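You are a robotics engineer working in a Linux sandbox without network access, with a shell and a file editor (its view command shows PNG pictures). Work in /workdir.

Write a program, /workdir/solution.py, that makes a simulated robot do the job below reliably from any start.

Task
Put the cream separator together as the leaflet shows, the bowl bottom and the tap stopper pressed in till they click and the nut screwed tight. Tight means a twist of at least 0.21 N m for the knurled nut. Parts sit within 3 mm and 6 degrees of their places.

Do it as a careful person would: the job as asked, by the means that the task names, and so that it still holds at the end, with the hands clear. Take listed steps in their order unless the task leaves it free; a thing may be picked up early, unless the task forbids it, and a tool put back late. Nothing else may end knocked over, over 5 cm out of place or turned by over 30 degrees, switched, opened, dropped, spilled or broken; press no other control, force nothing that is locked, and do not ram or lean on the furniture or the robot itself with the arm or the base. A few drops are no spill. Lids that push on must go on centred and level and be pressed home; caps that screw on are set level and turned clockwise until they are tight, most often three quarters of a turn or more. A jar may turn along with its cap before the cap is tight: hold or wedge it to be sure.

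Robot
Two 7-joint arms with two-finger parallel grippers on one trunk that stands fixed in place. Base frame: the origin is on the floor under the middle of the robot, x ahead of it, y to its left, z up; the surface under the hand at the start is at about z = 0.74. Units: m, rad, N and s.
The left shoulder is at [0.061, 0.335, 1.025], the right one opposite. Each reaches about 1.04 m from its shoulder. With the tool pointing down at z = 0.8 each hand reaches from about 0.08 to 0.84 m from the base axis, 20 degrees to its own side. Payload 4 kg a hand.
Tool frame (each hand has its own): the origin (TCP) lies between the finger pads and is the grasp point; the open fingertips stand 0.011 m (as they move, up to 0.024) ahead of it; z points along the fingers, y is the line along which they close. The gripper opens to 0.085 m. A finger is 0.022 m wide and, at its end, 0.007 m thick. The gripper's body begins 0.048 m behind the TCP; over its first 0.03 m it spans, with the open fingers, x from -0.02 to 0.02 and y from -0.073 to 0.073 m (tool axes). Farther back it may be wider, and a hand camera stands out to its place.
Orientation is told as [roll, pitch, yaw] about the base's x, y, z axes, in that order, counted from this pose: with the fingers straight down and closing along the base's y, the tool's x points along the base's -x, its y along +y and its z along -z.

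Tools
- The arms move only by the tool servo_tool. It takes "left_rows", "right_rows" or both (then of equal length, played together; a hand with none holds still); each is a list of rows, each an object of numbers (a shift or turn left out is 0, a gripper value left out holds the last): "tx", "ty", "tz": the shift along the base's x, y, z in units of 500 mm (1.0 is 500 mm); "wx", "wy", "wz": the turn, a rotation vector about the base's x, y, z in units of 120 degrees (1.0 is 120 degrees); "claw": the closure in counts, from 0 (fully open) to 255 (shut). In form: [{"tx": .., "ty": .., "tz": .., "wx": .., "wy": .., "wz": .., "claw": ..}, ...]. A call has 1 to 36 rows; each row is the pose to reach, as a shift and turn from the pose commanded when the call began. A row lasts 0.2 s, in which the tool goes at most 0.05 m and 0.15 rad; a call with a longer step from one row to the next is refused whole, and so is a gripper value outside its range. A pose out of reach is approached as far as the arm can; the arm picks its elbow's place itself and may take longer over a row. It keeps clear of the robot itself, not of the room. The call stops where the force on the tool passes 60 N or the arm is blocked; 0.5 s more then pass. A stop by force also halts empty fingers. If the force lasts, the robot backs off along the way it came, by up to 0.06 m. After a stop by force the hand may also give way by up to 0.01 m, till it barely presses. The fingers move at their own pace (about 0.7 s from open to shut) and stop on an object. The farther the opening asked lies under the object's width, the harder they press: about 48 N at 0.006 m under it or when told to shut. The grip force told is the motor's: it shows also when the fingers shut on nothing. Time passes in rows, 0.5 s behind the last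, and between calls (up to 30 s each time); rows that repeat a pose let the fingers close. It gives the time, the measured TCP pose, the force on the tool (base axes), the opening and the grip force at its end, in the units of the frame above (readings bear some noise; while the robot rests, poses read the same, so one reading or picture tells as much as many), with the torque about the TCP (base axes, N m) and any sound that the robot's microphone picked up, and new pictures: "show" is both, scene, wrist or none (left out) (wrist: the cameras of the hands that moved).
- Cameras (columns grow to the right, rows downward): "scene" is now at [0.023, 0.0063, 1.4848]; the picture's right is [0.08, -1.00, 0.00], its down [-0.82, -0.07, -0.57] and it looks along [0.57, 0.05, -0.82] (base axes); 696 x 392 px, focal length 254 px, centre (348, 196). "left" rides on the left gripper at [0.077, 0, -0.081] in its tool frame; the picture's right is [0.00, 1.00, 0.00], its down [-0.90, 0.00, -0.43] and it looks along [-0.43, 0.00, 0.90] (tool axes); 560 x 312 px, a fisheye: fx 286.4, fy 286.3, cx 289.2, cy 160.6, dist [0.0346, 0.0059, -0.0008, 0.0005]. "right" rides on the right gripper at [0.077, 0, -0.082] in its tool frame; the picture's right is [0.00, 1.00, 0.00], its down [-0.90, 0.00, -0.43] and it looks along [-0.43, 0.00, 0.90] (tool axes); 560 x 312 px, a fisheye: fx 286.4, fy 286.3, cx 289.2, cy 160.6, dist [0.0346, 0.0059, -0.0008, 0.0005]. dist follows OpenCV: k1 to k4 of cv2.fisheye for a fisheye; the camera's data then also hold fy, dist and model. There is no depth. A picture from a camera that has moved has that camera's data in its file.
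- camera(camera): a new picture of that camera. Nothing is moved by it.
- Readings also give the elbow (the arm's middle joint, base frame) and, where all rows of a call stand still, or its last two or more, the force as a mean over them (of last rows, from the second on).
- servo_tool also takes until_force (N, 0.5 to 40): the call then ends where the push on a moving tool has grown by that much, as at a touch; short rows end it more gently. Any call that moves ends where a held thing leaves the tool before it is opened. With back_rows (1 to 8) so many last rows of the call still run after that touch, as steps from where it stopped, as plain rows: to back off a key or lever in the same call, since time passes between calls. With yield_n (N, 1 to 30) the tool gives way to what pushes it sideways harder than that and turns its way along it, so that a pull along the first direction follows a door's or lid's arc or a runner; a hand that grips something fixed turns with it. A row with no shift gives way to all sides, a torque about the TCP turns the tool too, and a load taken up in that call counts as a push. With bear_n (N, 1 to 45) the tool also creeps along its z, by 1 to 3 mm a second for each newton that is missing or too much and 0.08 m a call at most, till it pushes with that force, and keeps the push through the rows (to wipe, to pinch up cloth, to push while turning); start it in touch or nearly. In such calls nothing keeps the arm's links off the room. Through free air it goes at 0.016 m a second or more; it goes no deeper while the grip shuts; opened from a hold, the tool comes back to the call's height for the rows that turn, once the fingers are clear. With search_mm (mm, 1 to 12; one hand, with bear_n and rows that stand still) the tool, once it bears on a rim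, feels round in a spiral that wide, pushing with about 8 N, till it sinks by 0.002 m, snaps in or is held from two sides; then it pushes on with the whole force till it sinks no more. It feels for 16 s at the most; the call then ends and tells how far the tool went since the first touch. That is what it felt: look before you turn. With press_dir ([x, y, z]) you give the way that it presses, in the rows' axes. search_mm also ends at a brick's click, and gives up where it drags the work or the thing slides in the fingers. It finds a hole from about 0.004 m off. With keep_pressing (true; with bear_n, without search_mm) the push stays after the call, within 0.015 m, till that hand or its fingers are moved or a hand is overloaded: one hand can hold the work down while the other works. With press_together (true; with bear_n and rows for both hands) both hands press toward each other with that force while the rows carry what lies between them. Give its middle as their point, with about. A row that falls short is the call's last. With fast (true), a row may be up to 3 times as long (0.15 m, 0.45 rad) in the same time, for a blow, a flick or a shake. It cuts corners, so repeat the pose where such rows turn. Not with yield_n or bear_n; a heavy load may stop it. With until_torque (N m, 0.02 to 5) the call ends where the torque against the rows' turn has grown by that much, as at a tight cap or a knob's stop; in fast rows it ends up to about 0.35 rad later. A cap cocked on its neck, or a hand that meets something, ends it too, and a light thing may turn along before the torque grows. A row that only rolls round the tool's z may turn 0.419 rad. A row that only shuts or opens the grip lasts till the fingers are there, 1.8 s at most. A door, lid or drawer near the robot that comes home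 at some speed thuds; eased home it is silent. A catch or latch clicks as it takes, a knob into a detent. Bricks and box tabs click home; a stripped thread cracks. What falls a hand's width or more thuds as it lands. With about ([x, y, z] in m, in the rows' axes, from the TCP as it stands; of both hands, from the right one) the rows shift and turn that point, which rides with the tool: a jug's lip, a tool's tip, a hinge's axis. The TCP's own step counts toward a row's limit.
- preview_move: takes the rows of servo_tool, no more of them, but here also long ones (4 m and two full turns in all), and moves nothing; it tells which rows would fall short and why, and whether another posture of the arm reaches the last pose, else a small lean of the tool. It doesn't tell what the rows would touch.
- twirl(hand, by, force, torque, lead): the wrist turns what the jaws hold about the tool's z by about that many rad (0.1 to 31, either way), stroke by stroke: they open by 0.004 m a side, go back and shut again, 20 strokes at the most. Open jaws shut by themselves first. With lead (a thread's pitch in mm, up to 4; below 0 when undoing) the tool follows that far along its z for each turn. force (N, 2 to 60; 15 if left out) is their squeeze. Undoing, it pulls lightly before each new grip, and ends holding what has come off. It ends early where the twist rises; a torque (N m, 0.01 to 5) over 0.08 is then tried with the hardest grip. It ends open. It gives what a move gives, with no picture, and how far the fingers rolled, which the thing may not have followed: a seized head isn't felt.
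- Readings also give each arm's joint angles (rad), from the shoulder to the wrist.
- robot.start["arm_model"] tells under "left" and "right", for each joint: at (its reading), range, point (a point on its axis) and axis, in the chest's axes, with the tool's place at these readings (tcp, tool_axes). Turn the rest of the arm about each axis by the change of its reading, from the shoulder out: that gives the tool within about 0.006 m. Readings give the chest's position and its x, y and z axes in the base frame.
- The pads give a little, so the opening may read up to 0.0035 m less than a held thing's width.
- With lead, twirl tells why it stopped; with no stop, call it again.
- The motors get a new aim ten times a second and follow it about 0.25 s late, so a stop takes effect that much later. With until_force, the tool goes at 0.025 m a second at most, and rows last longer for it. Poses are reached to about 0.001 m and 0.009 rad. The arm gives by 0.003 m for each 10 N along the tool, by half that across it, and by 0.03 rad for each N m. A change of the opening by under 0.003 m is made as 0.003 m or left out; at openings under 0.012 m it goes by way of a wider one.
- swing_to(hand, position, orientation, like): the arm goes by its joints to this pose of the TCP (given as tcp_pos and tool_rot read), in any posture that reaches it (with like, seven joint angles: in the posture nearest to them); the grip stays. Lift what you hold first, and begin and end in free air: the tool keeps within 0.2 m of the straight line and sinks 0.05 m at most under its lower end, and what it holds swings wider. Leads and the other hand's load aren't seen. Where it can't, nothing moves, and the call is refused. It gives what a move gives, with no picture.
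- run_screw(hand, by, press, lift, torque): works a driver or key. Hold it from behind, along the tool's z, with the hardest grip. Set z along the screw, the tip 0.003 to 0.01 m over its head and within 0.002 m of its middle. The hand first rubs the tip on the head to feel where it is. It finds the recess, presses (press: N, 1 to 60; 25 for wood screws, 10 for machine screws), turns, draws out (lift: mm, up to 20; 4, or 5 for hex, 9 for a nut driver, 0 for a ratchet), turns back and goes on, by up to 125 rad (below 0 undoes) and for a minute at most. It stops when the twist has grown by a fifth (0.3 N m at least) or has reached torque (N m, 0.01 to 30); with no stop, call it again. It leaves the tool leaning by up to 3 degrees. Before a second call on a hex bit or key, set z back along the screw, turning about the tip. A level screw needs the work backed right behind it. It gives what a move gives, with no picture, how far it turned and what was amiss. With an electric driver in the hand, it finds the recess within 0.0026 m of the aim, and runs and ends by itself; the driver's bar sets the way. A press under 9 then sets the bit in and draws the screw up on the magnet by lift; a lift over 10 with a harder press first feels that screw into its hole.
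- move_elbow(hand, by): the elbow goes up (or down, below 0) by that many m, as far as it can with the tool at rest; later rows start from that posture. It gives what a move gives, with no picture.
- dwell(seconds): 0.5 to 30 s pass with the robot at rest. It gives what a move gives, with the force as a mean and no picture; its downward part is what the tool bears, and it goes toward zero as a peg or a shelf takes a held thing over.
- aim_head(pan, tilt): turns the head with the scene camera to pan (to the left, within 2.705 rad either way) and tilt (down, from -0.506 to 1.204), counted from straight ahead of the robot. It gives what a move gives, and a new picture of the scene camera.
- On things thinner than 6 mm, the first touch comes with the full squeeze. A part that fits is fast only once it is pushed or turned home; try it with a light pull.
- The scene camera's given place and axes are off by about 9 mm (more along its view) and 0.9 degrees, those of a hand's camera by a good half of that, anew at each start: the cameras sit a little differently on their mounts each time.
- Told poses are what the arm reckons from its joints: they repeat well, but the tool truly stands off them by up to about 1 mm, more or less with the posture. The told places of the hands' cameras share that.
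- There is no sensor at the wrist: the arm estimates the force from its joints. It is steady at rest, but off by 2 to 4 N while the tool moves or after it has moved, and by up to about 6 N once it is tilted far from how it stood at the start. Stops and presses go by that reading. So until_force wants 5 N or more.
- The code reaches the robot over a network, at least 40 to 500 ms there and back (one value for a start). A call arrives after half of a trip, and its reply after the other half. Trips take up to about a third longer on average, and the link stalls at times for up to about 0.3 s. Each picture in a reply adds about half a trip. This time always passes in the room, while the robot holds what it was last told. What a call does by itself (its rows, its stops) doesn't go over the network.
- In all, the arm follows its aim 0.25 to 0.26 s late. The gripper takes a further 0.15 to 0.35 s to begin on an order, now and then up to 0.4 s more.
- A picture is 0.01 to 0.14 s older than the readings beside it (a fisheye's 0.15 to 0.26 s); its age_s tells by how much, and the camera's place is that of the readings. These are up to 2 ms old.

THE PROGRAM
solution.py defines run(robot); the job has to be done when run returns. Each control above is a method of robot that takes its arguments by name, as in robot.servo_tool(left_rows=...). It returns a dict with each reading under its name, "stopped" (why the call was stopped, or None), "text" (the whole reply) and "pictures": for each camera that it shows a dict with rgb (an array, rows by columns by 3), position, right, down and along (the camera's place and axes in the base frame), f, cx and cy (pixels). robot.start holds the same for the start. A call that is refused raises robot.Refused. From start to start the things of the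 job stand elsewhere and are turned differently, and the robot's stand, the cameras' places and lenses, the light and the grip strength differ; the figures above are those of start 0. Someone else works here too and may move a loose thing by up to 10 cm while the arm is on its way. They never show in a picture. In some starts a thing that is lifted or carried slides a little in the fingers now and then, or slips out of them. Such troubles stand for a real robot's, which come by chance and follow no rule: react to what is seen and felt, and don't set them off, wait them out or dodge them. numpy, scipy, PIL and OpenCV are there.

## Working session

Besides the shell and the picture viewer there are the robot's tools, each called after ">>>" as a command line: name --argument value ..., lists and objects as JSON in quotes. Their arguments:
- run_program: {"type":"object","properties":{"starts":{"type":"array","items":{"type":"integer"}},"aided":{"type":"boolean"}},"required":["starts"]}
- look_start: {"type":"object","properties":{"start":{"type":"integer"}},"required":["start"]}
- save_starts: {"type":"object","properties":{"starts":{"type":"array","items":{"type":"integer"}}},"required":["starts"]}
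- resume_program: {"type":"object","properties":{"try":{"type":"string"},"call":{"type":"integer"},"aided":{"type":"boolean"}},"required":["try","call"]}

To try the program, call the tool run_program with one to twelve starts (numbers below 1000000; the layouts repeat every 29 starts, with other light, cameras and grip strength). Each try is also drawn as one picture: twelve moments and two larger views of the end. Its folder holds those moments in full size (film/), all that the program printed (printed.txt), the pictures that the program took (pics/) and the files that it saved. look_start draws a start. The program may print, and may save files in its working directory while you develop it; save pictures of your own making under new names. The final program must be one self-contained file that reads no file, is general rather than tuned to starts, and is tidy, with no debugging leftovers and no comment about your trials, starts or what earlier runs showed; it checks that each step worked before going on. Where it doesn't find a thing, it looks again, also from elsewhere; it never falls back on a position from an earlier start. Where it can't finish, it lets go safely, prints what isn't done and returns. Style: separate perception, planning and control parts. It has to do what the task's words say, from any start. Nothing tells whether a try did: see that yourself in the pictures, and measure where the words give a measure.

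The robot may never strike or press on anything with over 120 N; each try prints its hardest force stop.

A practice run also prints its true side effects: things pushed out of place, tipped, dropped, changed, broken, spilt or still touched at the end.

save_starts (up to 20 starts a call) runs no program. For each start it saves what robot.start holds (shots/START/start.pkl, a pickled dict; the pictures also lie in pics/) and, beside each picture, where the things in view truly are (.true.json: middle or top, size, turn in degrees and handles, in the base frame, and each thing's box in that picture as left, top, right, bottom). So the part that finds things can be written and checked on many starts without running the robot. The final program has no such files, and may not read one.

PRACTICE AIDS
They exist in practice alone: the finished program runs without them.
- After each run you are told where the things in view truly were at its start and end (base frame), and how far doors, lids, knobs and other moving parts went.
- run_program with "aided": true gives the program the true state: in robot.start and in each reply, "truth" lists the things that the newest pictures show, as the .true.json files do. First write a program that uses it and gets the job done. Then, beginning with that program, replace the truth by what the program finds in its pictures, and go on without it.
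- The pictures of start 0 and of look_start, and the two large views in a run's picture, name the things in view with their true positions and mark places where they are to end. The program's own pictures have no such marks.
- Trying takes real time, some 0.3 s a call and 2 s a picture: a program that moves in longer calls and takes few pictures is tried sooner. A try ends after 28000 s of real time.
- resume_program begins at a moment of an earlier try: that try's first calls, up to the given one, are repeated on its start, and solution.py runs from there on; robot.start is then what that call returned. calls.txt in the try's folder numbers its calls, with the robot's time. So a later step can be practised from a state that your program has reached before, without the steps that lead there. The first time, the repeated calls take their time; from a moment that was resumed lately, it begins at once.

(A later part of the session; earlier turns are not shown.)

>>> run_program --starts '[1,2,12,14]' --aided true

```text
start 1: the program ran to its end; ended at 1072 s after 543 calls; force stops 1, the hardest at 60 N; side effects: none; picture: runs/018_start1/film.png
truly, at the start (base frame, m): rubber ring middle [0.721, -0.487, 0.762], turned -90.0 degrees; milk distributor middle [0.836, -0.083, 0.765], turned 3.0 degrees; cone disc middle [0.545, -0.307, 0.77], turned -90.0 degrees; cone disc middle [0.545, -0.397, 0.77], turned -90.0 degrees; cone disc middle [0.545, -0.487, 0.77], turned -90.0 degrees; cone disc middle [0.633, -0.307, 0.77], turned -90.0 degrees; cone disc middle [0.633, -0.397, 0.77], turned -90.0 degrees; cone disc middle [0.633, -0.487, 0.77], turned -90.0 degrees; necked disc middle [0.721, -0.397, 0.776], turned -90.0 degrees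; bowl hood middle [0.791, -0.201, 0.771], turned -142.0 degrees; skim milk spout middle [0.726, 0.115, 0.774], turned -178.0 degrees; cream spout middle [0.507, 0.155, 0.758], turned 50.0 degrees; float chamber middle [0.529, 0.347, 0.76], turned -100.0 degrees; milk tank middle [0.767, 0.345, 0.786], turned 153.0 degrees; milk float middle [0.647, -0.204, 0.752], turned 173.0 degrees; bowl bottom middle [0.498, -0.07, 0.762], turned 180.0 degrees
truly, at the end (base frame, m): skim milk spout middle [0.675, -0.015, 0.865], turned -90.0 degrees; cream spout middle [0.654, -0.042, 0.91], turned -89.0 degrees; float chamber middle [0.675, -0.049, 0.941], turned -77.0 degrees; milk tank middle [0.675, -0.049, 1.0], turned 161.0 degrees; tap stopper middle [0.755, -0.529, 0.756], turned -43.0 degrees; drying board middle [0.677, -0.397, 0.76], turned -90.0 degrees; leaflet middle [0.979, -0.437, 0.873], turned -93.0 degrees; separator crank middle [0.713, -0.153, 0.813], turned to -0.0 degrees (shut 0.0, open 360.0)
truly, parts that move: separator crank turns from 0 (shut) to 360 (open) degrees: -0 at the start, -0 to -0 on the way, -0 at the end
Step 18: the tap stopper slipped out of the fingers.
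Traceback (most recent call last):
  File "/workdir/my/sol.py", line 2025, in look_for
    if scene.bears_out(found, views):
       ~~~~~~~~~~~~~~~^^^^^^^^^^^^^^
  File "/workdir/my/devrun.py", line 52, in bo2
    r=bo(s,thing,views);FITS.append(('found',[v.info['n'] for v in views],pk(thing),[pk(t) for t in s.things]))
  File "/workdir/my/sol.py", line 1130, in bears_out
    fresh = judge(thing.at(thing.pose), [without_edges(view, others) for view in views], others)
                                         ~~~~~~~~~~~~~^^^^^^^^^^^^^^
  File "/workdir/my/sol.py", line 838, in without_edges
    cv2.polylines(told, list(np.round(strokes).astype(np.int32)), False, 1, 3)
    ~~~~~~~~~~~~~^^^^^^^^^^^^^^^^^^^^^^^^^^^^^^^^^^^^^^^^^^^^^^^^^^^^^^^^^^^^^
cv2.error: OpenCV(4.12.0) /io/opencv/modules/imgproc/src/drawing.cpp:2458: error: (-215:Assertion failed) p.checkVector(2, CV_32S) >= 0 in function 'polylines'

start 2: the program ran to its end; ended at 1266 s after 620 calls; force stops 0; side effects: none; picture: runs/018_start2/film.png
truly, at the start (base frame, m): rubber ring middle [0.521, -0.285, 0.762], turned -90.0 degrees; milk distributor middle [0.646, -0.025, 0.765], turned 91.0 degrees; cone disc middle [0.345, -0.105, 0.77], turned -90.0 degrees; cone disc middle [0.345, -0.195, 0.77], turned -90.0 degrees; cone disc middle [0.345, -0.285, 0.77], turned -90.0 degrees; cone disc middle [0.433, -0.105, 0.77], turned -90.0 degrees; cone disc middle [0.433, -0.195, 0.77], turned -90.0 degrees; cone disc middle [0.433, -0.285, 0.77], turned -90.0 degrees; necked disc middle [0.521, -0.195, 0.776], turned -90.0 degrees; bowl hood middle [0.618, -0.4, 0.771], turned 124.0 degrees; skim milk spout middle [0.654, 0.242, 0.774], turned 150.0 degrees; cream spout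 middle [0.378, 0.228, 0.758], turned 101.0 degrees; float chamber middle [0.349, 0.412, 0.76], turned 19.0 degrees; milk tank middle [0.557, 0.51, 0.786], turned -10.0 degrees; milk float middle [0.647, 0.074, 0.752], turned -43.0 degrees; bowl bottom middle [0.527, -0.056, 0.766], turned 90.0 degrees
truly, at the end (base frame, m): skim milk spout middle [0.526, 0.135, 0.865], turned -91.0 degrees; cream spout middle [0.504, 0.107, 0.91], turned -90.0 degrees; float chamber middle [0.526, 0.1, 0.941], turned -20.0 degrees; milk tank middle [0.526, 0.099, 1.0], turned -52.0 degrees; tap stopper middle [0.526, 0.099, 1.017], turned -113.0 degrees
Step 1: the bowl bottom is not where it was.
The separator is assembled.

start 12: the program ran to its end; ended at 545 s after 312 calls; force stops 0; side effects: none; picture: runs/018_start12/film.png
truly, at the start (base frame, m): rubber ring middle [0.667, -0.349, 0.762], turned -88.0 degrees; milk distributor middle [0.63, -0.069, 0.765], turned 80.0 degrees; cone disc middle [0.487, -0.174, 0.77], turned -88.0 degrees; cone disc middle [0.489, -0.264, 0.77], turned -88.0 degrees; cone disc middle [0.492, -0.354, 0.77], turned -88.0 degrees; cone disc middle [0.575, -0.172, 0.77], turned -88.0 degrees; cone disc middle [0.577, -0.262, 0.77], turned -88.0 degrees; cone disc middle [0.58, -0.352, 0.77], turned -88.0 degrees; necked disc middle [0.665, -0.259, 0.776], turned -88.0 degrees; bowl hood middle [0.78, -0.273, 0.781], turned 104.0 degrees; skim milk spout middle [0.887, 0.105, 0.774], turned -139.0 degrees; cream spout middle [0.52, 0.21, 0.758], turned -92.0 degrees; float chamber middle [0.524, 0.412, 0.76], turned 163.0 degrees; milk tank middle [0.755, 0.406, 0.786], turned 21.0 degrees; milk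 float middle [0.477, 0.05, 0.752], turned -12.0 degrees; bowl bottom middle [0.5, -0.05, 0.762], turned 174.0 degrees
truly, at the end (base frame, m): rubber ring middle [0.674, 0.05, 0.845], turned -27.0 degrees; milk distributor middle [0.675, 0.05, 0.871], turned 78.0 degrees; cone disc middle [0.674, 0.051, 0.863], turned -103.0 degrees; cone disc middle [0.674, 0.05, 0.871], turned -107.0 degrees; cone disc middle [0.491, -0.354, 0.77], turned -103.0 degrees; cone disc middle [0.674, 0.051, 0.859], turned -74.0 degrees; cone disc middle [0.674, 0.05, 0.867], turned -73.0 degrees; cone disc middle [0.674, 0.05, 0.875], turned -52.0 degrees; necked disc middle [0.665, -0.259, 0.776], turned -88.0 degrees; bowl hood middle [0.78, -0.273, 0.781], turned 104.0 degrees; skim milk spout middle [0.887, 0.105, 0.774], turned -139.0 degrees; cream spout middle [0.52, 0.21, 0.758], turned -92.0 degrees; float chamber middle [0.524, 0.412, 0.76], turned 163.0 degrees; milk tank middle [0.755, 0.406, 0.786], turned 21.0 degrees; milk float middle [0.477, 0.05, 0.752], turned -12.0 degrees; bowl bottom middle [0.675, 0.05, 0.877], turned -92.0 degrees
Step 9: the cone disc slipped out of the fingers.
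Traceback (most recent call last):
  File "/workdir/my/sol.py", line 2025, in look_for
    if scene.bears_out(found, views):
       ~~~~~~~~~~~~~~~^^^^^^^^^^^^^^
  File "/workdir/my/devrun.py", line 52, in bo2
    r=bo(s,thing,views);FITS.append(('found',[v.info['n'] for v in views],pk(thing),[pk(t) for t in s.things]))
  File "/workdir/my/sol.py", line 1130, in bears_out
    fresh = judge(thing.at(thing.pose), [without_edges(view, others) for view in views], others)
                                         ~~~~~~~~~~~~~^^^^^^^^^^^^^^
  File "/workdir/my/sol.py", line 838, in without_edges
    cv2.polylines(told, list(np.round(strokes).astype(np.int32)), False, 1, 3)
    ~~~~~~~~~~~~~^^^^^^^^^^^^^^^^^^^^^^^^^^^^^^^^^^^^^^^^^^^^^^^^^^^^^^^^^^^^^
cv2.error: OpenCV(4.12.0) /io/opencv/modules/imgproc/src/drawing.cpp:2458: error: (-215:Assertion failed) p.checkVector(2, CV_32S) >= 0 in function 'polylines'

start 14: the program ran to its end; ended at 1816 s after 774 calls; force stops 0; side effects: none; picture: runs/018_start14/film.png
truly, at the start (base frame, m): rubber ring middle [0.653, -0.361, 0.762], turned -91.0 degrees; milk distributor middle [0.82, -0.394, 0.765], turned -77.0 degrees; cone disc middle [0.481, -0.177, 0.77], turned -91.0 degrees; cone disc middle [0.479, -0.267, 0.77], turned -91.0 degrees; cone disc middle [0.477, -0.357, 0.77], turned -91.0 degrees; cone disc middle [0.569, -0.179, 0.77], turned -91.0 degrees; cone disc middle [0.567, -0.269, 0.77], turned -91.0 degrees; cone disc middle [0.565, -0.359, 0.77], turned -91.0 degrees; necked disc middle [0.655, -0.271, 0.776], turned -91.0 degrees; bowl hood middle [0.743, -0.273, 0.781], turned -91.0 degrees; skim milk spout middle [0.85, 0.184, 0.774], turned 103.0 degrees; cream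 spout middle [0.547, 0.252, 0.758], turned -33.0 degrees; float chamber middle [0.582, 0.532, 0.76], turned 35.0 degrees; milk tank middle [0.878, 0.438, 0.786], turned -37.0 degrees; bowl bottom middle [0.549, 0.025, 0.762], turned 44.0 degrees; knurled nut middle [0.704, 0.167, 0.746], turned -81.0 degrees
truly, at the end (base frame, m): skim milk spout middle [0.675, 0.085, 0.865], turned -90.0 degrees; cream spout middle [0.653, 0.058, 0.91], turned -90.0 degrees; float chamber middle [0.673, 0.051, 0.941], turned 31.0 degrees; milk tank middle [0.674, 0.05, 1.0], turned -41.0 degrees; tap stopper middle [0.674, 0.05, 1.017], turned -54.0 degrees
Step 1: the bowl bottom is not where it was.
Step 1: the arm was stopped on its way.
Step 17: the fingers did not close on the milk tank.
Step 18: the tap stopper caught on its way down.
Step 18: the tap stopper does not sit right.
The separator is assembled.
```

```bash
cd /workdir; for s in 1 2 12 14; do echo "--- $s"; python my/lg.py 018_start$s; done; grep -h "base s" runs/018*/log.txt; tail -qn1 runs/018*/log.txt | cut -c1-40
```

```text
--- 1
 |base stencil 2.11@30 |base seen 0.69 0.75 [-0.1 1.1 -0.2]@72
0@72 PrT c3.6 l-90 h0.54 h0.24 |rests 1.0 |[ 0.4 -1.3 -0.1] t0.7 yaw -0.0 s0.63 |pressed 20: 0.8 False |pressed 32: 0.5 True |[ 0.3 -0.8 -0.3] t0.1 yaw 0.0 s0.76
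1@113 PrT c1.4 l-42 h0.68 h0.60 |rests 3.9 |[ 0.2 -0.6 -0.2] t0.1 yaw -0.0 s0.69
2@138 PrT c0.7 l30 h0.59 h0.67 |rests 0.2 |[0.4 0.2 1. ] t0.5 yaw -0.0 s0.59
3@163 PrT c0.8 l8 h0.65 h0.65 |rests 13.9 |[-0.  0.1 -0.2] t0.2 yaw 0.0 s0.84
4@187 PrT c0.6 l8 h0.61 h0.65 |rests 8.2 |[ 0.3 0.1 -0.3] t0.1 yaw -0.0 s0.81
5@211 PrT c0.4 l8 h0.62 h0.65 |rests 4.7 |[ 0.4 0.1 -0.5] t0.2 yaw -0.0 s0.77
6@235 PrT c0.3 l8 h0.65 h0.66 |rests 2.6 |[-0.2 -0.3 -0.4] t0.0 yaw 0.0 s0.77
7@259 PrT c0.3 l8 h0.65 h0.64 |rests 3.1 |[-0.5 -0.6 -0.4] t0.3 yaw 0.0 s0.78
8@283 PrT c0.3 l8 h0.63 h0.62 |rests 2.8 |[-0.3 -0.3 -0.4] t0.3 yaw 0.0 s0.77
9@307 PrT c0.3 l10 h0.75 h0.72 |rests -1.0 |[ 0. -0.3 0. ] t0.1 yaw -0.0 s0.77
10@331 PrT c0.3 l10 h0.65 h0.60 |rests 0.3 |[-0. -0.4 -0.1] t0.3 yaw -0.0 s0.82
11@355 PrT c2.1 l-0 h0.73 h0.72 |rests 9.3 |6.2 False |5.0 False |3.6 True |[ 0.3 -0.4 -0.2] t0.4 yaw 0.0 s0.81
12@383 PlT c0.8 l12 h0.65 h0.61 |rests 0.9 |[-0.  1.3 0.9] t0.1 yaw -0.2 s0.82
13@408 PlT c0.6 l-12 h0.69 h0.71 |rests -0.1 |[-0.7 0.4 0.5] t0.5 yaw 0.4 s0.79
14@433 PlT c0.3 l12 h0.63 h0.63 |rests -0.3 |[ 0.4 1. -0.1] t0.3 yaw 0.0 s0.70
15@457 PrT c0.4 l10 h0.67 h0.68 |rests -1.1 |[ 1.3 -0.4 2. ] t1.8 yaw 0.0 s0.57
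16@483 PlT c0.2 l12 h0.55SLID h0.62 |rests -2.5 |[ 0.1 0.7 -0.7] t0.2 yaw -0.0 s0.64
17@508 PrF c2.6 l-120 h0.69 <526 left> |Step 18: the tap stopper slipped out of the fingers.@527
99@543
--- 2
 |base stencil 2.35@30 |base seen 0.70 0.71 [-0.2 0.1 0.1]@72
0@72 PlF c6.8 l-111 |Step 1: the bowl bottom is not where it was.@84 PrF c6.9 l-105 h0.62 h0.24 |rests 18.5 PrT c0.7 l0 h0.74 h0.72 |rests 1.2 |[0.1 0.2 1.6] t0.2 yaw -0.0 s0.78 |pressed 20: -1.0 False |pressed 32: -1.7 True |[-0. -0.  0.7] t0.1 yaw -0.0 s0.79
1@178 PrT c1.5 l-42 h0.69 h0.54 |rests 3.5 |[-0.5 -0.5 0.2] t0.8 yaw 0.0 s0.70
2@205 PlT c0.5 l10 h0.62 h0.60 |rests 0.1 |[0.3 0. 1. ] t0.7 yaw 0.0 s0.53
3@231 PrT c1.1 l-0 h0.62 h0.63 |rests 12.4 |[-0.2 0.2 -1. ] t0.5 yaw 0.0 s0.74
4@257 PrT c0.9 l-0 h0.61 h0.60 |rests 8.2 |[ 0.6 0. -0.3] t0.2 yaw -0.0 s0.77
5@281 PrT c0.7 l0 h0.62 h0.62 |rests 4.4 |[ 0.6 -0.2 -0. ] t0.3 yaw -0.0 s0.75
6@305 PrT c0.8 l-8 h0.67 h0.66 |rests 3.1 |[ 0.5 -0.2 -0.1] t0.3 yaw -0.0 s0.84
7@329 PrT c0.6 l0 h0.59 h0.63 |rests 2.8 |[-0.1 -0.4 -0.5] t0.2 yaw 0.0 s0.77
8@353 PrT c0.9 l-8 h0.65 h0.64 |rests 2.6 |[ 0.3 -0.6 -0.2] t0.2 yaw -0.0 s0.82
9@377 PrT c0.7 l-0 h0.69 h0.62 |rests -2.1 |[ 0. -0.3 0.2] t0.5 yaw 0.0 s0.72
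10@401 PrT c0.6 l-0 h0.66 h0.61 |rests 0.1 |[ 0.6 -0. -0.3] t0.2 yaw -0.0 s0.79
11@425 PlT c1.6 l-0 h0.80 h0.73 |rests 9.1 |7.7 False |5.2 False |4.2 True |[-0.2 -0.2 -0. ] t0.3 yaw -0.0 s0.80
12@455 PlT c0.8 l-12 h0.71 h0.70 |rests -0.1 |[0.5 0.2 0. ] t0.4 yaw -1.0 s0.80
13@479 PlT c0.5 l-12 h0.73 h0.70 |rests 0.1 |[-0.2 -0. -0.2] t0.5 yaw -0.0 s0.79
14@504 PlT c0.2 l-12 h0.62 h0.58 |rests -0.2 |[ 0.3 -0.3 -0.2] t0.4 yaw -0.0 s0.77
15@528 PlT c0.3 l0 h0.67 h0.63 |rests -0.9 |[ 0.1 0.2 -0.5] t1.5 yaw -0.0 s0.76
16@553 PlT c0.0 l0 h0.43 h0.60SLID |rests -1.9 |[ 1. -0.7 0.2] t0.1 yaw 0.0 s0.69
17@576 PrT c1.8 l-66 h0.68 h0.37 |rests 1.7 |[0.9 0.5 2. ] t0.5 yaw 0.0 s0.67 |[ 0.9 -0.2 -0.5] t0.4 yaw -0.0 s0.81
18@619 |The separator is assembled.@620
--- 12
 |base stencil 2.19@30 |base seen 0.64 0.71 [-0.2 -0.8 0.1]@72
0@72 PrT c2.1 l66 h0.56 h0.65SLID |rests 3.0 |[0.3 1. 0.9] t0.1 yaw -0.0 s0.81 |pressed 20: -1.2 True |[-0. -0.5 -0.2] t0.1 yaw 0.0 s0.72
1@113 PrT c1.5 l-42 h0.69 h0.60 |rests 3.5 |[-0.7 -0. -0.2] t1.2 yaw -0.0 s0.62
2@139 PrT c0.6 l10 h0.51 h0.54 |rests 0.3 |[0.2 0.7 0.2] t0.3 yaw -0.0 s0.51
3@163 PrT c1.1 l8 h0.67 h0.69 |rests 14.1 |[-1.  1.1 -0.9] t0.4 yaw 0.0 s0.78
4@187 PrT c0.9 l8 h0.55 h0.58 |rests 8.2 |[-0.4 1.5 -0.5] t0.3 yaw 0.0 s0.78
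5@211 PrT c0.6 l8 h0.66 h0.66 |rests 4.4 |[-0.6 0.8 -0.3] t0.3 yaw 0.0 s0.79
6@235 PrT c0.7 l8 h0.63 h0.65 |rests 2.7 |[-0.4 0.1 -0.2] t0.1 yaw 0.0 s0.79
7@259 PrT c0.6 l8 h0.63 h0.63 |rests 2.7 |[-0.7 0.4 -0.7] t0.2 yaw 0.0 s0.79
8@283 PrT c0.7 l8 <294 left> |Step 9: the cone disc slipped out of the fingers.@296
99@312
--- 14
 |base stencil 2.27@30 |base seen 0.70 0.72 [-0.5 -0.7 -0.2]@72
0@72 PlT c3.6 l-90 |Step 1: the bowl bottom is not where it was.@81 <92 reach> <93 reach> |Step 1: the arm was stopped on its way.@93 PlT c3.0 l90 h0.51 h0.37 |rests 1.1 |[-0.3 -0.4 0.9] t0.3 yaw 0.0 s0.79 |pressed 20: -1.2 True |[-0.3 -0.5 0. ] t0.2 yaw -0.0 s0.75
1@171 PrT c1.4 l-42 h0.68 h0.63 |rests 3.6 |[ 0.1 0.3 -0.2] t0.3 yaw -0.0 s0.63
2@198 PrT c0.6 l20 h0.55 h0.44 |rests -0.0 |[ 0.6 -0.2 1.3] t1.0 yaw 0.0 s0.55
3@222 PrT c1.0 l8 h0.63 h0.62 |rests 13.9 |[ 0.2 0.5 -0.1] t0.2 yaw -0.0 s0.83
4@246 PrT c0.9 l8 h0.58 h0.58 |rests 9.0 |[-0.  0.4 -0.2] t0.2 yaw 0.0 s0.77
5@270 PrT c0.6 l8 h0.63 h0.59 |rests 4.6 |[-0.1 0.2 -0.5] t0.2 yaw 0.0 s0.74
6@294 PrT c0.7 l8 h0.66 h0.56 |rests 2.9 |[ 0.5 0.5 -0.3] t0.4 yaw 0.0 s0.74
7@318 PrT c0.6 l8 h0.62 h0.62 |rests 3.0 |[0.3 0.3 0.1] t0.2 yaw -0.0 s0.78
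8@342 PrT c0.8 l16 h0.65 h0.64 |rests 2.4 |[ 0.3 -0.6 0. ] t0.4 yaw -0.0 s0.74
9@366 PrT c0.5 l10 h0.74 h0.67 |rests -0.4 |[ 0.1 -0.4 -0.3] t0.3 yaw -0.0 s0.71
10@390 PrT c0.4 l20 h0.63 h0.67 |rests 0.4 |[0.6 0.6 0.5] t0.1 yaw -0.0 s0.81
11@413 PlT c2.2 l-0 h0.85 h0.83 |rests 9.0 |6.4 False |3.2 False |1.5 True |[-0.2 -0.5 -0.6] t0.5 yaw -0.0 s0.79
12@443 PlF c1.0 l24 h0.77 h0.76 |rests -0.1 PlT c1.7 l-12 h0.75 h0.72 |rests 0.3 |[-0.7 -0.3 0.6] t0.2 yaw -0.4 s0.81
13@501 PlT c0.3 l0 h0.71 h0.61 |rests -0.2 |[-0.8 -0.9 -0.5] t0.8 yaw 0.1 s0.83
14@526 PlT c0.2 l-0 h0.63 h0.62 |rests -0.6 |[-0.3 0.8 -0.5] t0.4 yaw 0.0 s0.74
15@550 PrT c1.8 l38 h0.60 h0.56 |rests -0.8 |[1.4 0.3 1.2] t2.4 yaw -0.0 s0.72
16@576 PlT c0.4 l24 |Step 17: the fingers did not close on the milk tank.@588 PlT c0.6 l24 h0.64SLID h0.68 |rests -1.3 |[-1.5 0.3 -0.7] t0.8 yaw -0.0 s0.68
17@626 PrT c1.7 l58 h0.65 h0.45SLID |rests 18.9 |rests 14.7 |Step 18: the tap stopper caught on its way down.@651 h0.46SLID |rests 16.1 |rests -2.1 |[-0.9 0.4 0.9] t0.6 yaw -0.0 s0.13 |[-0.9 0.2 0.8] t0.4 yaw -0.0 s0.13 |Step 18: the tap stopper does not sit right.@670 PlF c3.4 l105 h0.70SLID h0.69 |rests -1.5 PlT c1.8 l58 h0.73 h0.61 |rests 1.9 |[-1.9 -0.3 -0.4] t0.3 yaw 0.0 s0.78 |pressed 20: 2.8 False |pressed 32: 1.7 True |[-0.8 -0.5 -0.4] t0.4 yaw -0.0 s0.47
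18@773 |The separator is assembled.@774
##   base stencil 2.11
##   base seen 0.69 0.75 [-0.1  1.1 -0.2]
##   base stencil 2.19
##   base seen 0.64 0.71 [-0.2 -0.8  0.1]
##   base stencil 2.27
##   base seen 0.70 0.72 [-0.5 -0.7 -0.2]
##   base stencil 2.35
##   base seen 0.70 0.71 [-0.2  0.1  0.1]
== step 99 after call 543
== step 99 after call 312
## The separator is assembled.
## The separator is assembled.
```

View /workdir/runs/018_start14/film.png

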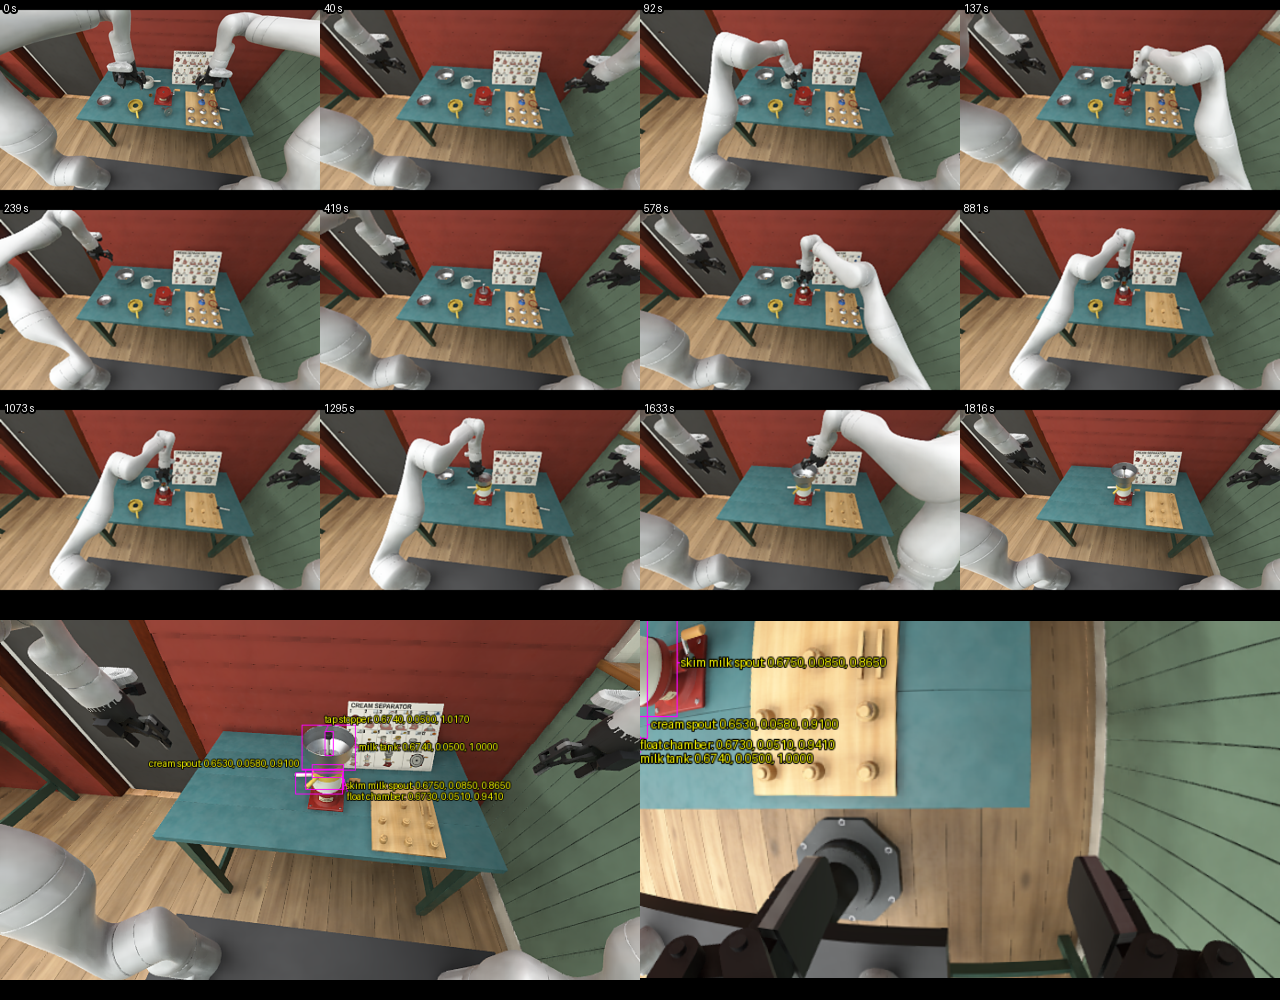

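```bash
cd /workdir; grep -n "STOP" runs/018_start1/log.txt | grep -v "changed by as much" | cut -c1-300; python my/lg.py 018_start1 508 545; echo; python my/lg.py 018_start14 76 112
```

```text
102:106 t219 w245 servo_tool right {'right_rows': 8, 'bear_n': 32, 'press_dir': [0.04351958982290403, 0.02235530002036149, -0.9988024258388853]} p[677.7 -49.4 946.6] F[-1.  -0.1  1.7] g0.0 STOP stopped in row 2 (right hand): the force on the tool passed its limit at 60 N (the reading heard: snap sto
419:376 t808 w1111 twirl right {'by': 25, 'force': 20, 'torque': 0.35, 'lead': 1.2} p[674.5 -51.  936.8] F[ 0.8  0.8 -0.1] g47.2 STOP the twist at the wrist rose to the torque asked for stops so far: 1, the hardest at 60 N fingers rolled: 10.088 strokes: 6 stopped: the twist at the wrist rose to the
584:526 t1042 w1304 servo_tool right {'right_rows': 19} p[ 704.4 -572.4  807.3] F[-1.2  1.1 -0.4] g19.2 STOP stopped in row 9 (right hand): the held thing left the tool; the commanded pose is now the stops so far: 1, the hardest at 60 N
509 t1015 l15 p[470.2 499.2 1140.2] F[-1.2 -1.2 -1.2] g85.2 stops so far: 1, the hardest at 60 N
510 t1018 swing_to left p[470.2 499.3 1140.4] F[-0.2 0.6 -1.1] g85.2 stops so far: 1, the hardest at 60 N
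511 t1020 r9 p[721.8 -484.9 889.1] F[-0.9 0.3 -1.4] g85.2 stops so far: 1, the hardest at 60 N
512 t1022 r2 p[721. -484.  889.6] F[0.2 0.4 -1.7] g85.2 stops so far: 1, the hardest at 60 N
514 t1024 r5 p[760.1 -531.4 914.2] F[0.4 0.6 0.6] g85.2 stops so far: 1, the hardest at 60 N
515 t1025 r2 p[759.2 -531.5 913.9] F[0.4 0. -0.8] g85.2 stops so far: 1, the hardest at 60 N
  rest tap stopper True s0.70 p[781.5 -483.6 760.1] d[0.4 0.2 -1.4] t95.1
  plan tap stopper right finalFalse c2.6 lean-120 tilt25/18 drop0 h96 1s
517 t1028 r7 p[782.9 -549.8 864.2] F[-0.1 1.7 -0.3] g39.6 stops so far: 1, the hardest at 60 N
518 t1031 r9 {until_force: 16.0} p[816.3 -562.7 816.7] F[-0.3 -0.4 -1.4] g39.6 stops so far: 1, the hardest at 60 N
519 t1032 r2 p[816.3 -563.9 815.7] F[-0.4 0.6 -1.9] g39.6 stops so far: 1, the hardest at 60 N
  rest tap stopper True s0.62 p[781.7 -483.3 758.4] d[0.2 0.3 -1.7] t93.9
521 t1035 r4 {until_force: 10.0} p[816.2 -563.1 770.6] F[0.2 -0.4 0.5] g39.6 stops so far: 1, the hardest at 60 N
522 t1036 r1 p[816.2 -563.1 770.8] F[0. -0.7 0.1] g25.6 stops so far: 1, the hardest at 60 N
523 t1038 r3 p[816.1 -562.1 815.8] F[-0.2 0.9 -2.6] g25.6 stops so far: 1, the hardest at 60 N
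524 t1038 r2 p[816.2 -562.3 815.8] F[0.  0.5 -2.1] g25.6 stops so far: 1, the hardest at 60 N
  held tap stopper s0.69 d[-0. -0. -0.1] r[0.5 0.8 0.4]
526 t1042 r19 p[704.4 -572.4 807.3] F[-1.2 1.1 -0.4] g19.2 STOP r9 the held thing left the tool; the commanded pose is now the stops so far: 1, the hardest at 60 N
527 t1043 r2 p[704.4 -572.4 807.3] F[-1.1 1. -0.6] g19.2 stops so far: 1, the hardest at 60 N
## Step 18: the tap stopper slipped out of the fingers.
528 t1047 r14 p[583.6 -461.1 1075.8] F[0.8 0.5 -1.8] g84.8 stops so far: 1, the hardest at 60 N
529 t1048 r2 p[584. -461.1 1075.9] F[1.  0.2 -1.7] g84.8 stops so far: 1, the hardest at 60 N
531 t1051 r9 p[584. -624.8 1076.5] F[1.4 1.6 -1.7] g84.8 stops so far: 1, the hardest at 60 N
532 t1052 r2 p[584. -624.8 1076. ] F[0.6 1.4 -1.9] g84.8 stops so far: 1, the hardest at 60 N
534 t1054 r9 p[667. -510.2 1117.2] F[0.4 0.1 -0.8] g84.8 stops so far: 1, the hardest at 60 N
535 t1055 r2 p[666.8 -509.8 1116.4] F[0.5 0.2 0.5] g84.8 stops so far: 1, the hardest at 60 N
  search tap stopper OpenGround 5s s0.85 c[754.5 -528.9 756.4] t93
537 t1063 r6 p[718. -507.8 912.5] F[0.1 -0.8 -2.1] g84.8 stops so far: 1, the hardest at 60 N
538 t1064 r2 p[717.9 -508.  913. ] F[0.3 -0.8 -1.5] g84.8 stops so far: 1, the hardest at 60 N
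540 t1069 r19 p[745.4 -516.6 917.5] F[-0.7 0.8 -1. ] g84.8 stops so far: 1, the hardest at 60 N
541 t1070 r2 p[748. -517.5 918.1] F[-0.7 0.2 -0.7] g84.8 stops so far: 1, the hardest at 60 N
542 t1071 r2 p[747.8 -517.7 917.9] F[-0.7 0.5 -0.4] g84.8 stops so far: 1, the hardest at 60 N
== step 99 after call 543


76 t190 l17 p[537.2 18.1 924.8] F[3.1 -1.3 0.4] g85.1
  rest bowl bottom True s0.30 p[519.3 -4.1 776.5] d[0.3 -0. -1.6] t111.2
  plan bowl bottom left finalTrue c3.6 lean-90 tilt26/90 drop0 h42 1s
79 t194 l3 p[538.6 26.9 870.8] F[3.8 -1. -0.8] g32.3
80 t197 l3 {until_force: 16.0} p[540.4 35. 815.9] F[2.6 -0.4 1. ] g32.3
  rest bowl bottom False s0.30 p[519.3 -4.1 776.5] d[0. 0. 0.] t111.2
## Step 1: the bowl bottom is not where it was.
83 t203 l14 p[491.2  58.9 1111.6] F[1.2 -1.5 -1.2] g85.1
86 t207 l5 p[385.3  25.2 1070.2] F[2.4 0.2 -0.7] g85.1
89 t213 l13 p[550.1 189.9 1070.2] F[0.9 0.9 0.9] g85.1
  search bowl bottom OpenGround 9s s0.57 c[549.9 24.5 761.5] t111
92 t227 l10 p[559.2 59.4 960.4] F[1.8 0. -0.5] g85.1 left hand out of reach, approached as far as the arm can: row 8 (row 8: joint 1 at its end (1 is at the shoulder); short by 0.01 m and 0.052 rad)
93 t228 l3 p[559.9 60.6 968.3] F[2.1 0.1 -2. ] g85.1 left hand out of reach, approached as far as the arm can: row 1 (row 1: joint 1 at its end (1 is at the shoulder); short by 0.007 m and 0.0 rad)
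## Step 1: the arm was stopped on its way.
94 t232 l13 p[469.9 500.9 1140.3] F[2. 0.2 0.1] g85.1
98 t238 l7 p[693.1 458.2 1085.3] F[2.4 -0.5 0.1] g85.1
101 t242 l8 p[693.3 158.7 1086. ] F[2.4 -1.7 -0.7] g85.1
104 t246 l7 p[436.6 158.5 1090.9] F[4. -0.5 -0.3] g85.1
107 t252 l9 p[469.8 499.5 1139.6] F[2.6 -1.1 0.5] g85.1
108 t253 l1 p[469.7 500.6 1139.6] F[3. -1.2 0.3] g85.1
109 t260 swing_to left p[470.4 500.5 1139.5] F[2.5 -0.1 0.3] g85.1
110 t262 r1 p[470. -500. 1140.3] F[0.4 2. 1. ] g85.1
```

```bash
cd /workdir; python my/lg.py 018_start14 576 612; echo;  python my/lg.py 018_start14 626 672; echo; python my/lg.py 018_start12 283 312
```

```text
577 t1364 r14 p[470. -500.3 1140.1] F[0.6 2. 0.4] g85.1
578 t1366 swing_to right p[470.4 -499.2 1139.6] F[-0.2 0.9 -0.7] g85.1
579 t1369 l10 p[776.5 437.6 934. ] F[0.5 -0.1 -1. ] g85.1
  rest milk tank True s0.70 p[877.8 438.3 740. ] d[-0.9 -0.2 0. ] t0.0
  plan milk tank left finalTrue c0.4 lean24 tilt24/24 drop0 h62 0s
582 t1374 l4 p[833. 511.4 873.9] F[1.6 0.4 0.7] g17.9
  rest milk tank True s0.68 p[877.7 438.5 740. ] d[-0.1 0.2 -0. ] t0.0
585 t1378 l4 {until_force: 10.0} p[833. 511.9 828.7] F[3.4 0. 1.7] g17.9
586 t1380 l1 p[833.2 512.1 829. ] F[1.6 -0.6 2.7] g6.7
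587 t1382 l1 p[833.1 512. 828.9] F[2.7 -0.1 -1. ] g17.9
## Step 17: the fingers did not close on the milk tank.
589 t1386 l7 p[705.4 438.8 1085.4] F[2.4 1.4 1.3] g85.1
592 t1391 l5 p[728.2 352.9 1086.8] F[1.9 1.4 -0.7] g85.1
595 t1396 l9 p[728.  525.9 1085.9] F[1.8 0.5 1.9] g85.1
  search milk tank OpenGround 198s s0.70 c[879.9 441.7 785.2] t1
598 t1430 l5 p[776.7 441.8 933.7] F[3.3 0.4 0.8] g85.1
601 t1434 l5 p[790.5 493. 932.5] F[1.9 -0.3 2.8] g85.1
  found milk tank True s0.71 c[878.9 441.5 786.3] t0
604 t1438 l5 p[775.9 441.5 934.7] F[2.8 0.9 0.9] g85.1
  rest milk tank True s0.71 p[878.9 441.8 740. ] d[-0.  0.4 0. ] t0.0
  plan milk tank left finalTrue c0.6 lean24 tilt24/24 drop0 h62 0s
607 t1442 l6 p[821.4 378.6 873.2] F[1.8 -0.3 1.4] g18.4
  rest milk tank True s0.67 p[879.1 441.7 740. ] d[0.2 -0.1 -0. ] t0.0
610 t1447 l4 {until_force: 10.0} p[821.2 378. 828. ] F[2.1 1.6 1.5] g18.4
611 t1449 l1 p[821.8 379.1 831.1] F[1.8 1.3 3.3] g6.4
612 t1451 l3 p[821.4 378.2 874.3] F[2.6 1.4 -0.7] g6.1

627 t1480 l11 p[470.8 499.7 1140.1] F[1.7 -1.  0.6] g84.8
628 t1482 swing_to left p[469.7 500.6 1140.1] F[2.7 -0.8 0.6] g84.8
629 t1486 r7 p[626.7 -435.  919. ] F[-1.2 0.6 -1.2] g85.1
632 t1493 r17 p[606.9 -445.9 917.6] F[0.3 1.5 0.6] g85.1
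  rest tap stopper True s0.75 p[613.5 -485.9 746.1] d[0.  0.4 -0. ] t78.8
  plan tap stopper right finalTrue c1.7 lean58 tilt21/58 drop0 h96 0s
635 t1498 r13 p[599.4 -421.2 864.8] F[-0.6 1.5 -0.6] g40.3
636 t1502 r16 {until_force: 16.0} p[613.1 -386.1 824.6] F[-1.7 -0.2 -0.5] g40.3
  rest tap stopper True s0.69 p[613.3 -485.8 746.2] d[-0.1 0.1 0.1] t78.8
639 t1507 r4 {until_force: 10.0} p[612.4 -385.6 779.6] F[-1.5 2.3 0. ] g40.3
640 t1508 r1 p[612.4 -386.  780. ] F[-1.4 2.2 0.3] g25.6
641 t1510 r3 p[612.6 -386.2 825.2] F[-1.5 1.9 -3. ] g25.6
  held tap stopper s0.65 d[-0. -0.1 0. ] r[0.4 0.1 -0. ]
644 t1521 r36 p[675.7  37.6 1096.7] F[0. 1.3 3.2] g25.6
  held tap stopper s0.45 d[-1.4 -0.1 -1.5] r[0.1 8.6 0. ] SLID
648 t1526 r6 {until_force: 8.0} p[675.5  39.8 1087.5] F[-0.1 1.3 2.9] g25.6 STOP r5 force
##  tap stopper: rests 18.9 mm over its place
649 t1536 r3 {bear_n: 8.0, press_dir: [0.003174748694602758, 0.3275469759601136, -0.9448295610896105], search_mm: 4} p[671.9  51.6 1084.2] F[0. -1.2 0.9] g25.6 STOP r3 it sank and bears again, or is held from two sides; the com th
650 t1538 r4 {until_force: 8.0} p[671.8  53. 1083.1] F[0.1 0.7 0.7] g25.6 STOP r3 force
##  tap stopper: rests 14.7 mm over its place
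651 t1539 r2 {until_force: 25} p[671.7  51.3 1096.3] F[-0.3 0.6 1.6] g25.6
## Step 18: the tap stopper caught on its way down.
652 t1541 r1 p[675.3  37.9 1097. ] F[0.1 0.8 2.5] g25.6
  held tap stopper s0.46 d[3. -0.1 3.5] r[0.5 -14.8  0.1] SLID
656 t1546 r6 {until_force: 8.0} p[675.1  33.1 1083.5] F[0.6 1.2 2.6] g25.6 STOP r5 force
##  tap stopper: rests 16.1 mm over its place
657 t1555 r3 {bear_n: 8.0, press_dir: [0.0011547165106404512, 0.3137713259856398, -0.949497878679779], search_mm: 4} p[679.  36.5 1076.7] F[0.6 -0.6 2.4] g25.6 STOP r3 it sank and bears again, or is held from two sides; the com th
658 t1557 r3 {until_force: 8.0} p[679.  37.3 1065.2] F[1.7 -0.1 4.6] g25.6
##  tap stopper: rests -2.1 mm over its place
659 t1558 r1 p[678.8  37.4 1064.1] F[1.2 0.3 3.3] g40.3
660 t1560 r3 p[678.8  37.8 1109.3] F[2. 0.1 1. ] g40.3
663 t1565 r13 p[601.4  51.2 1114.5] F[0.5 0.9 1.1] g84.8
##  tap stopper: seen at [-0.9 0.4 0.9] tilt 0.6 yaw -0.0 score 0.13
666 t1569 r1 p[601.4  51.6 1114.1] F[0.1 1.4 1. ] g84.8
669 t1574 r9 p[637.9 -11.9 1115.3] F[-0.3 2.2 1.3] g84.8
##  tap stopper: seen at [-0.9 0.2 0.8] tilt 0.4 yaw -0.0 score 0.13
## Step 18: the tap stopper does not sit right.
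672 t1578 r1 p[638.2 -12.2 1114.9] F[-0.4 2.4 1.4] g84.8

284 t497 r10 p[503.7 -354.6 922.2] F[0.  0.8 -2.7] g85.3
  rest cone disc True s0.82 p[492.1 -352.9 761.5] d[-0.3 1.1 0. ] t0.0
  plan cone disc right finalTrue c0.7 lean8 tilt8/8 drop3 h1 0s
287 t500 r4 p[496.3 -354.5 865.9] F[-0.8 -0.3 -0.8] g68.3
288 t502 r3 {until_force: 16.0} p[489.5 -354.5 822.8] F[-1.3 0.4 -1.3] g68.3
  rest cone disc True s0.75 p[492. -353.1 761.5] d[-0.1 -0.2 0. ] t0.0
291 t506 r4 {until_force: 10.0} p[489.5 -354.4 777.9] F[-1.1 -0.2 -0.9] g68.3
292 t508 r1 p[489.5 -354.5 778.1] F[-0.9 -0.2 -0.8] g54.1
293 t509 r3 p[490. -354.9 823.1] F[-0.9 -1.1 -3.2] g52.7
294 t510 r2 p[489.9 -354.7 822.5] F[-1. -1. -3.2] g49.6 STOP r1 the held thing left the tool; the commanded pose is now the
## Step 9: the cone disc slipped out of the fingers.
297 t514 r7 p[528.6 -354.2 1067.1] F[-0.9 0.4 -2.7] g85.3
300 t520 r17 p[474.4 -384.5 1068.1] F[-0.2 0.1 -1.3] g85.3
303 t526 r18 p[471.8 -350.5 1064.3] F[-1.1 -1.3 -3.1] g85.3
304 t530 r15 p[474.3 -322.7 1068.2] F[-0.5 1.2 -1.4] g85.3
  rest necked disc True s0.72 p[663.8 -257.1 761.5] d[-1.5 0.6 -0.1] t0.0
  search cone disc OpenGround 3s s0.58 c[490.6 -353.5 767.1] t9
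307 t538 r17 p[502. -354.  919.4] F[-0.7 0.4 -2.4] g85.3
310 t544 r17 p[484.9 -363.5 919. ] F[-0.7 -0.5 -1.6] g85.3
== step 99 after call 312
```

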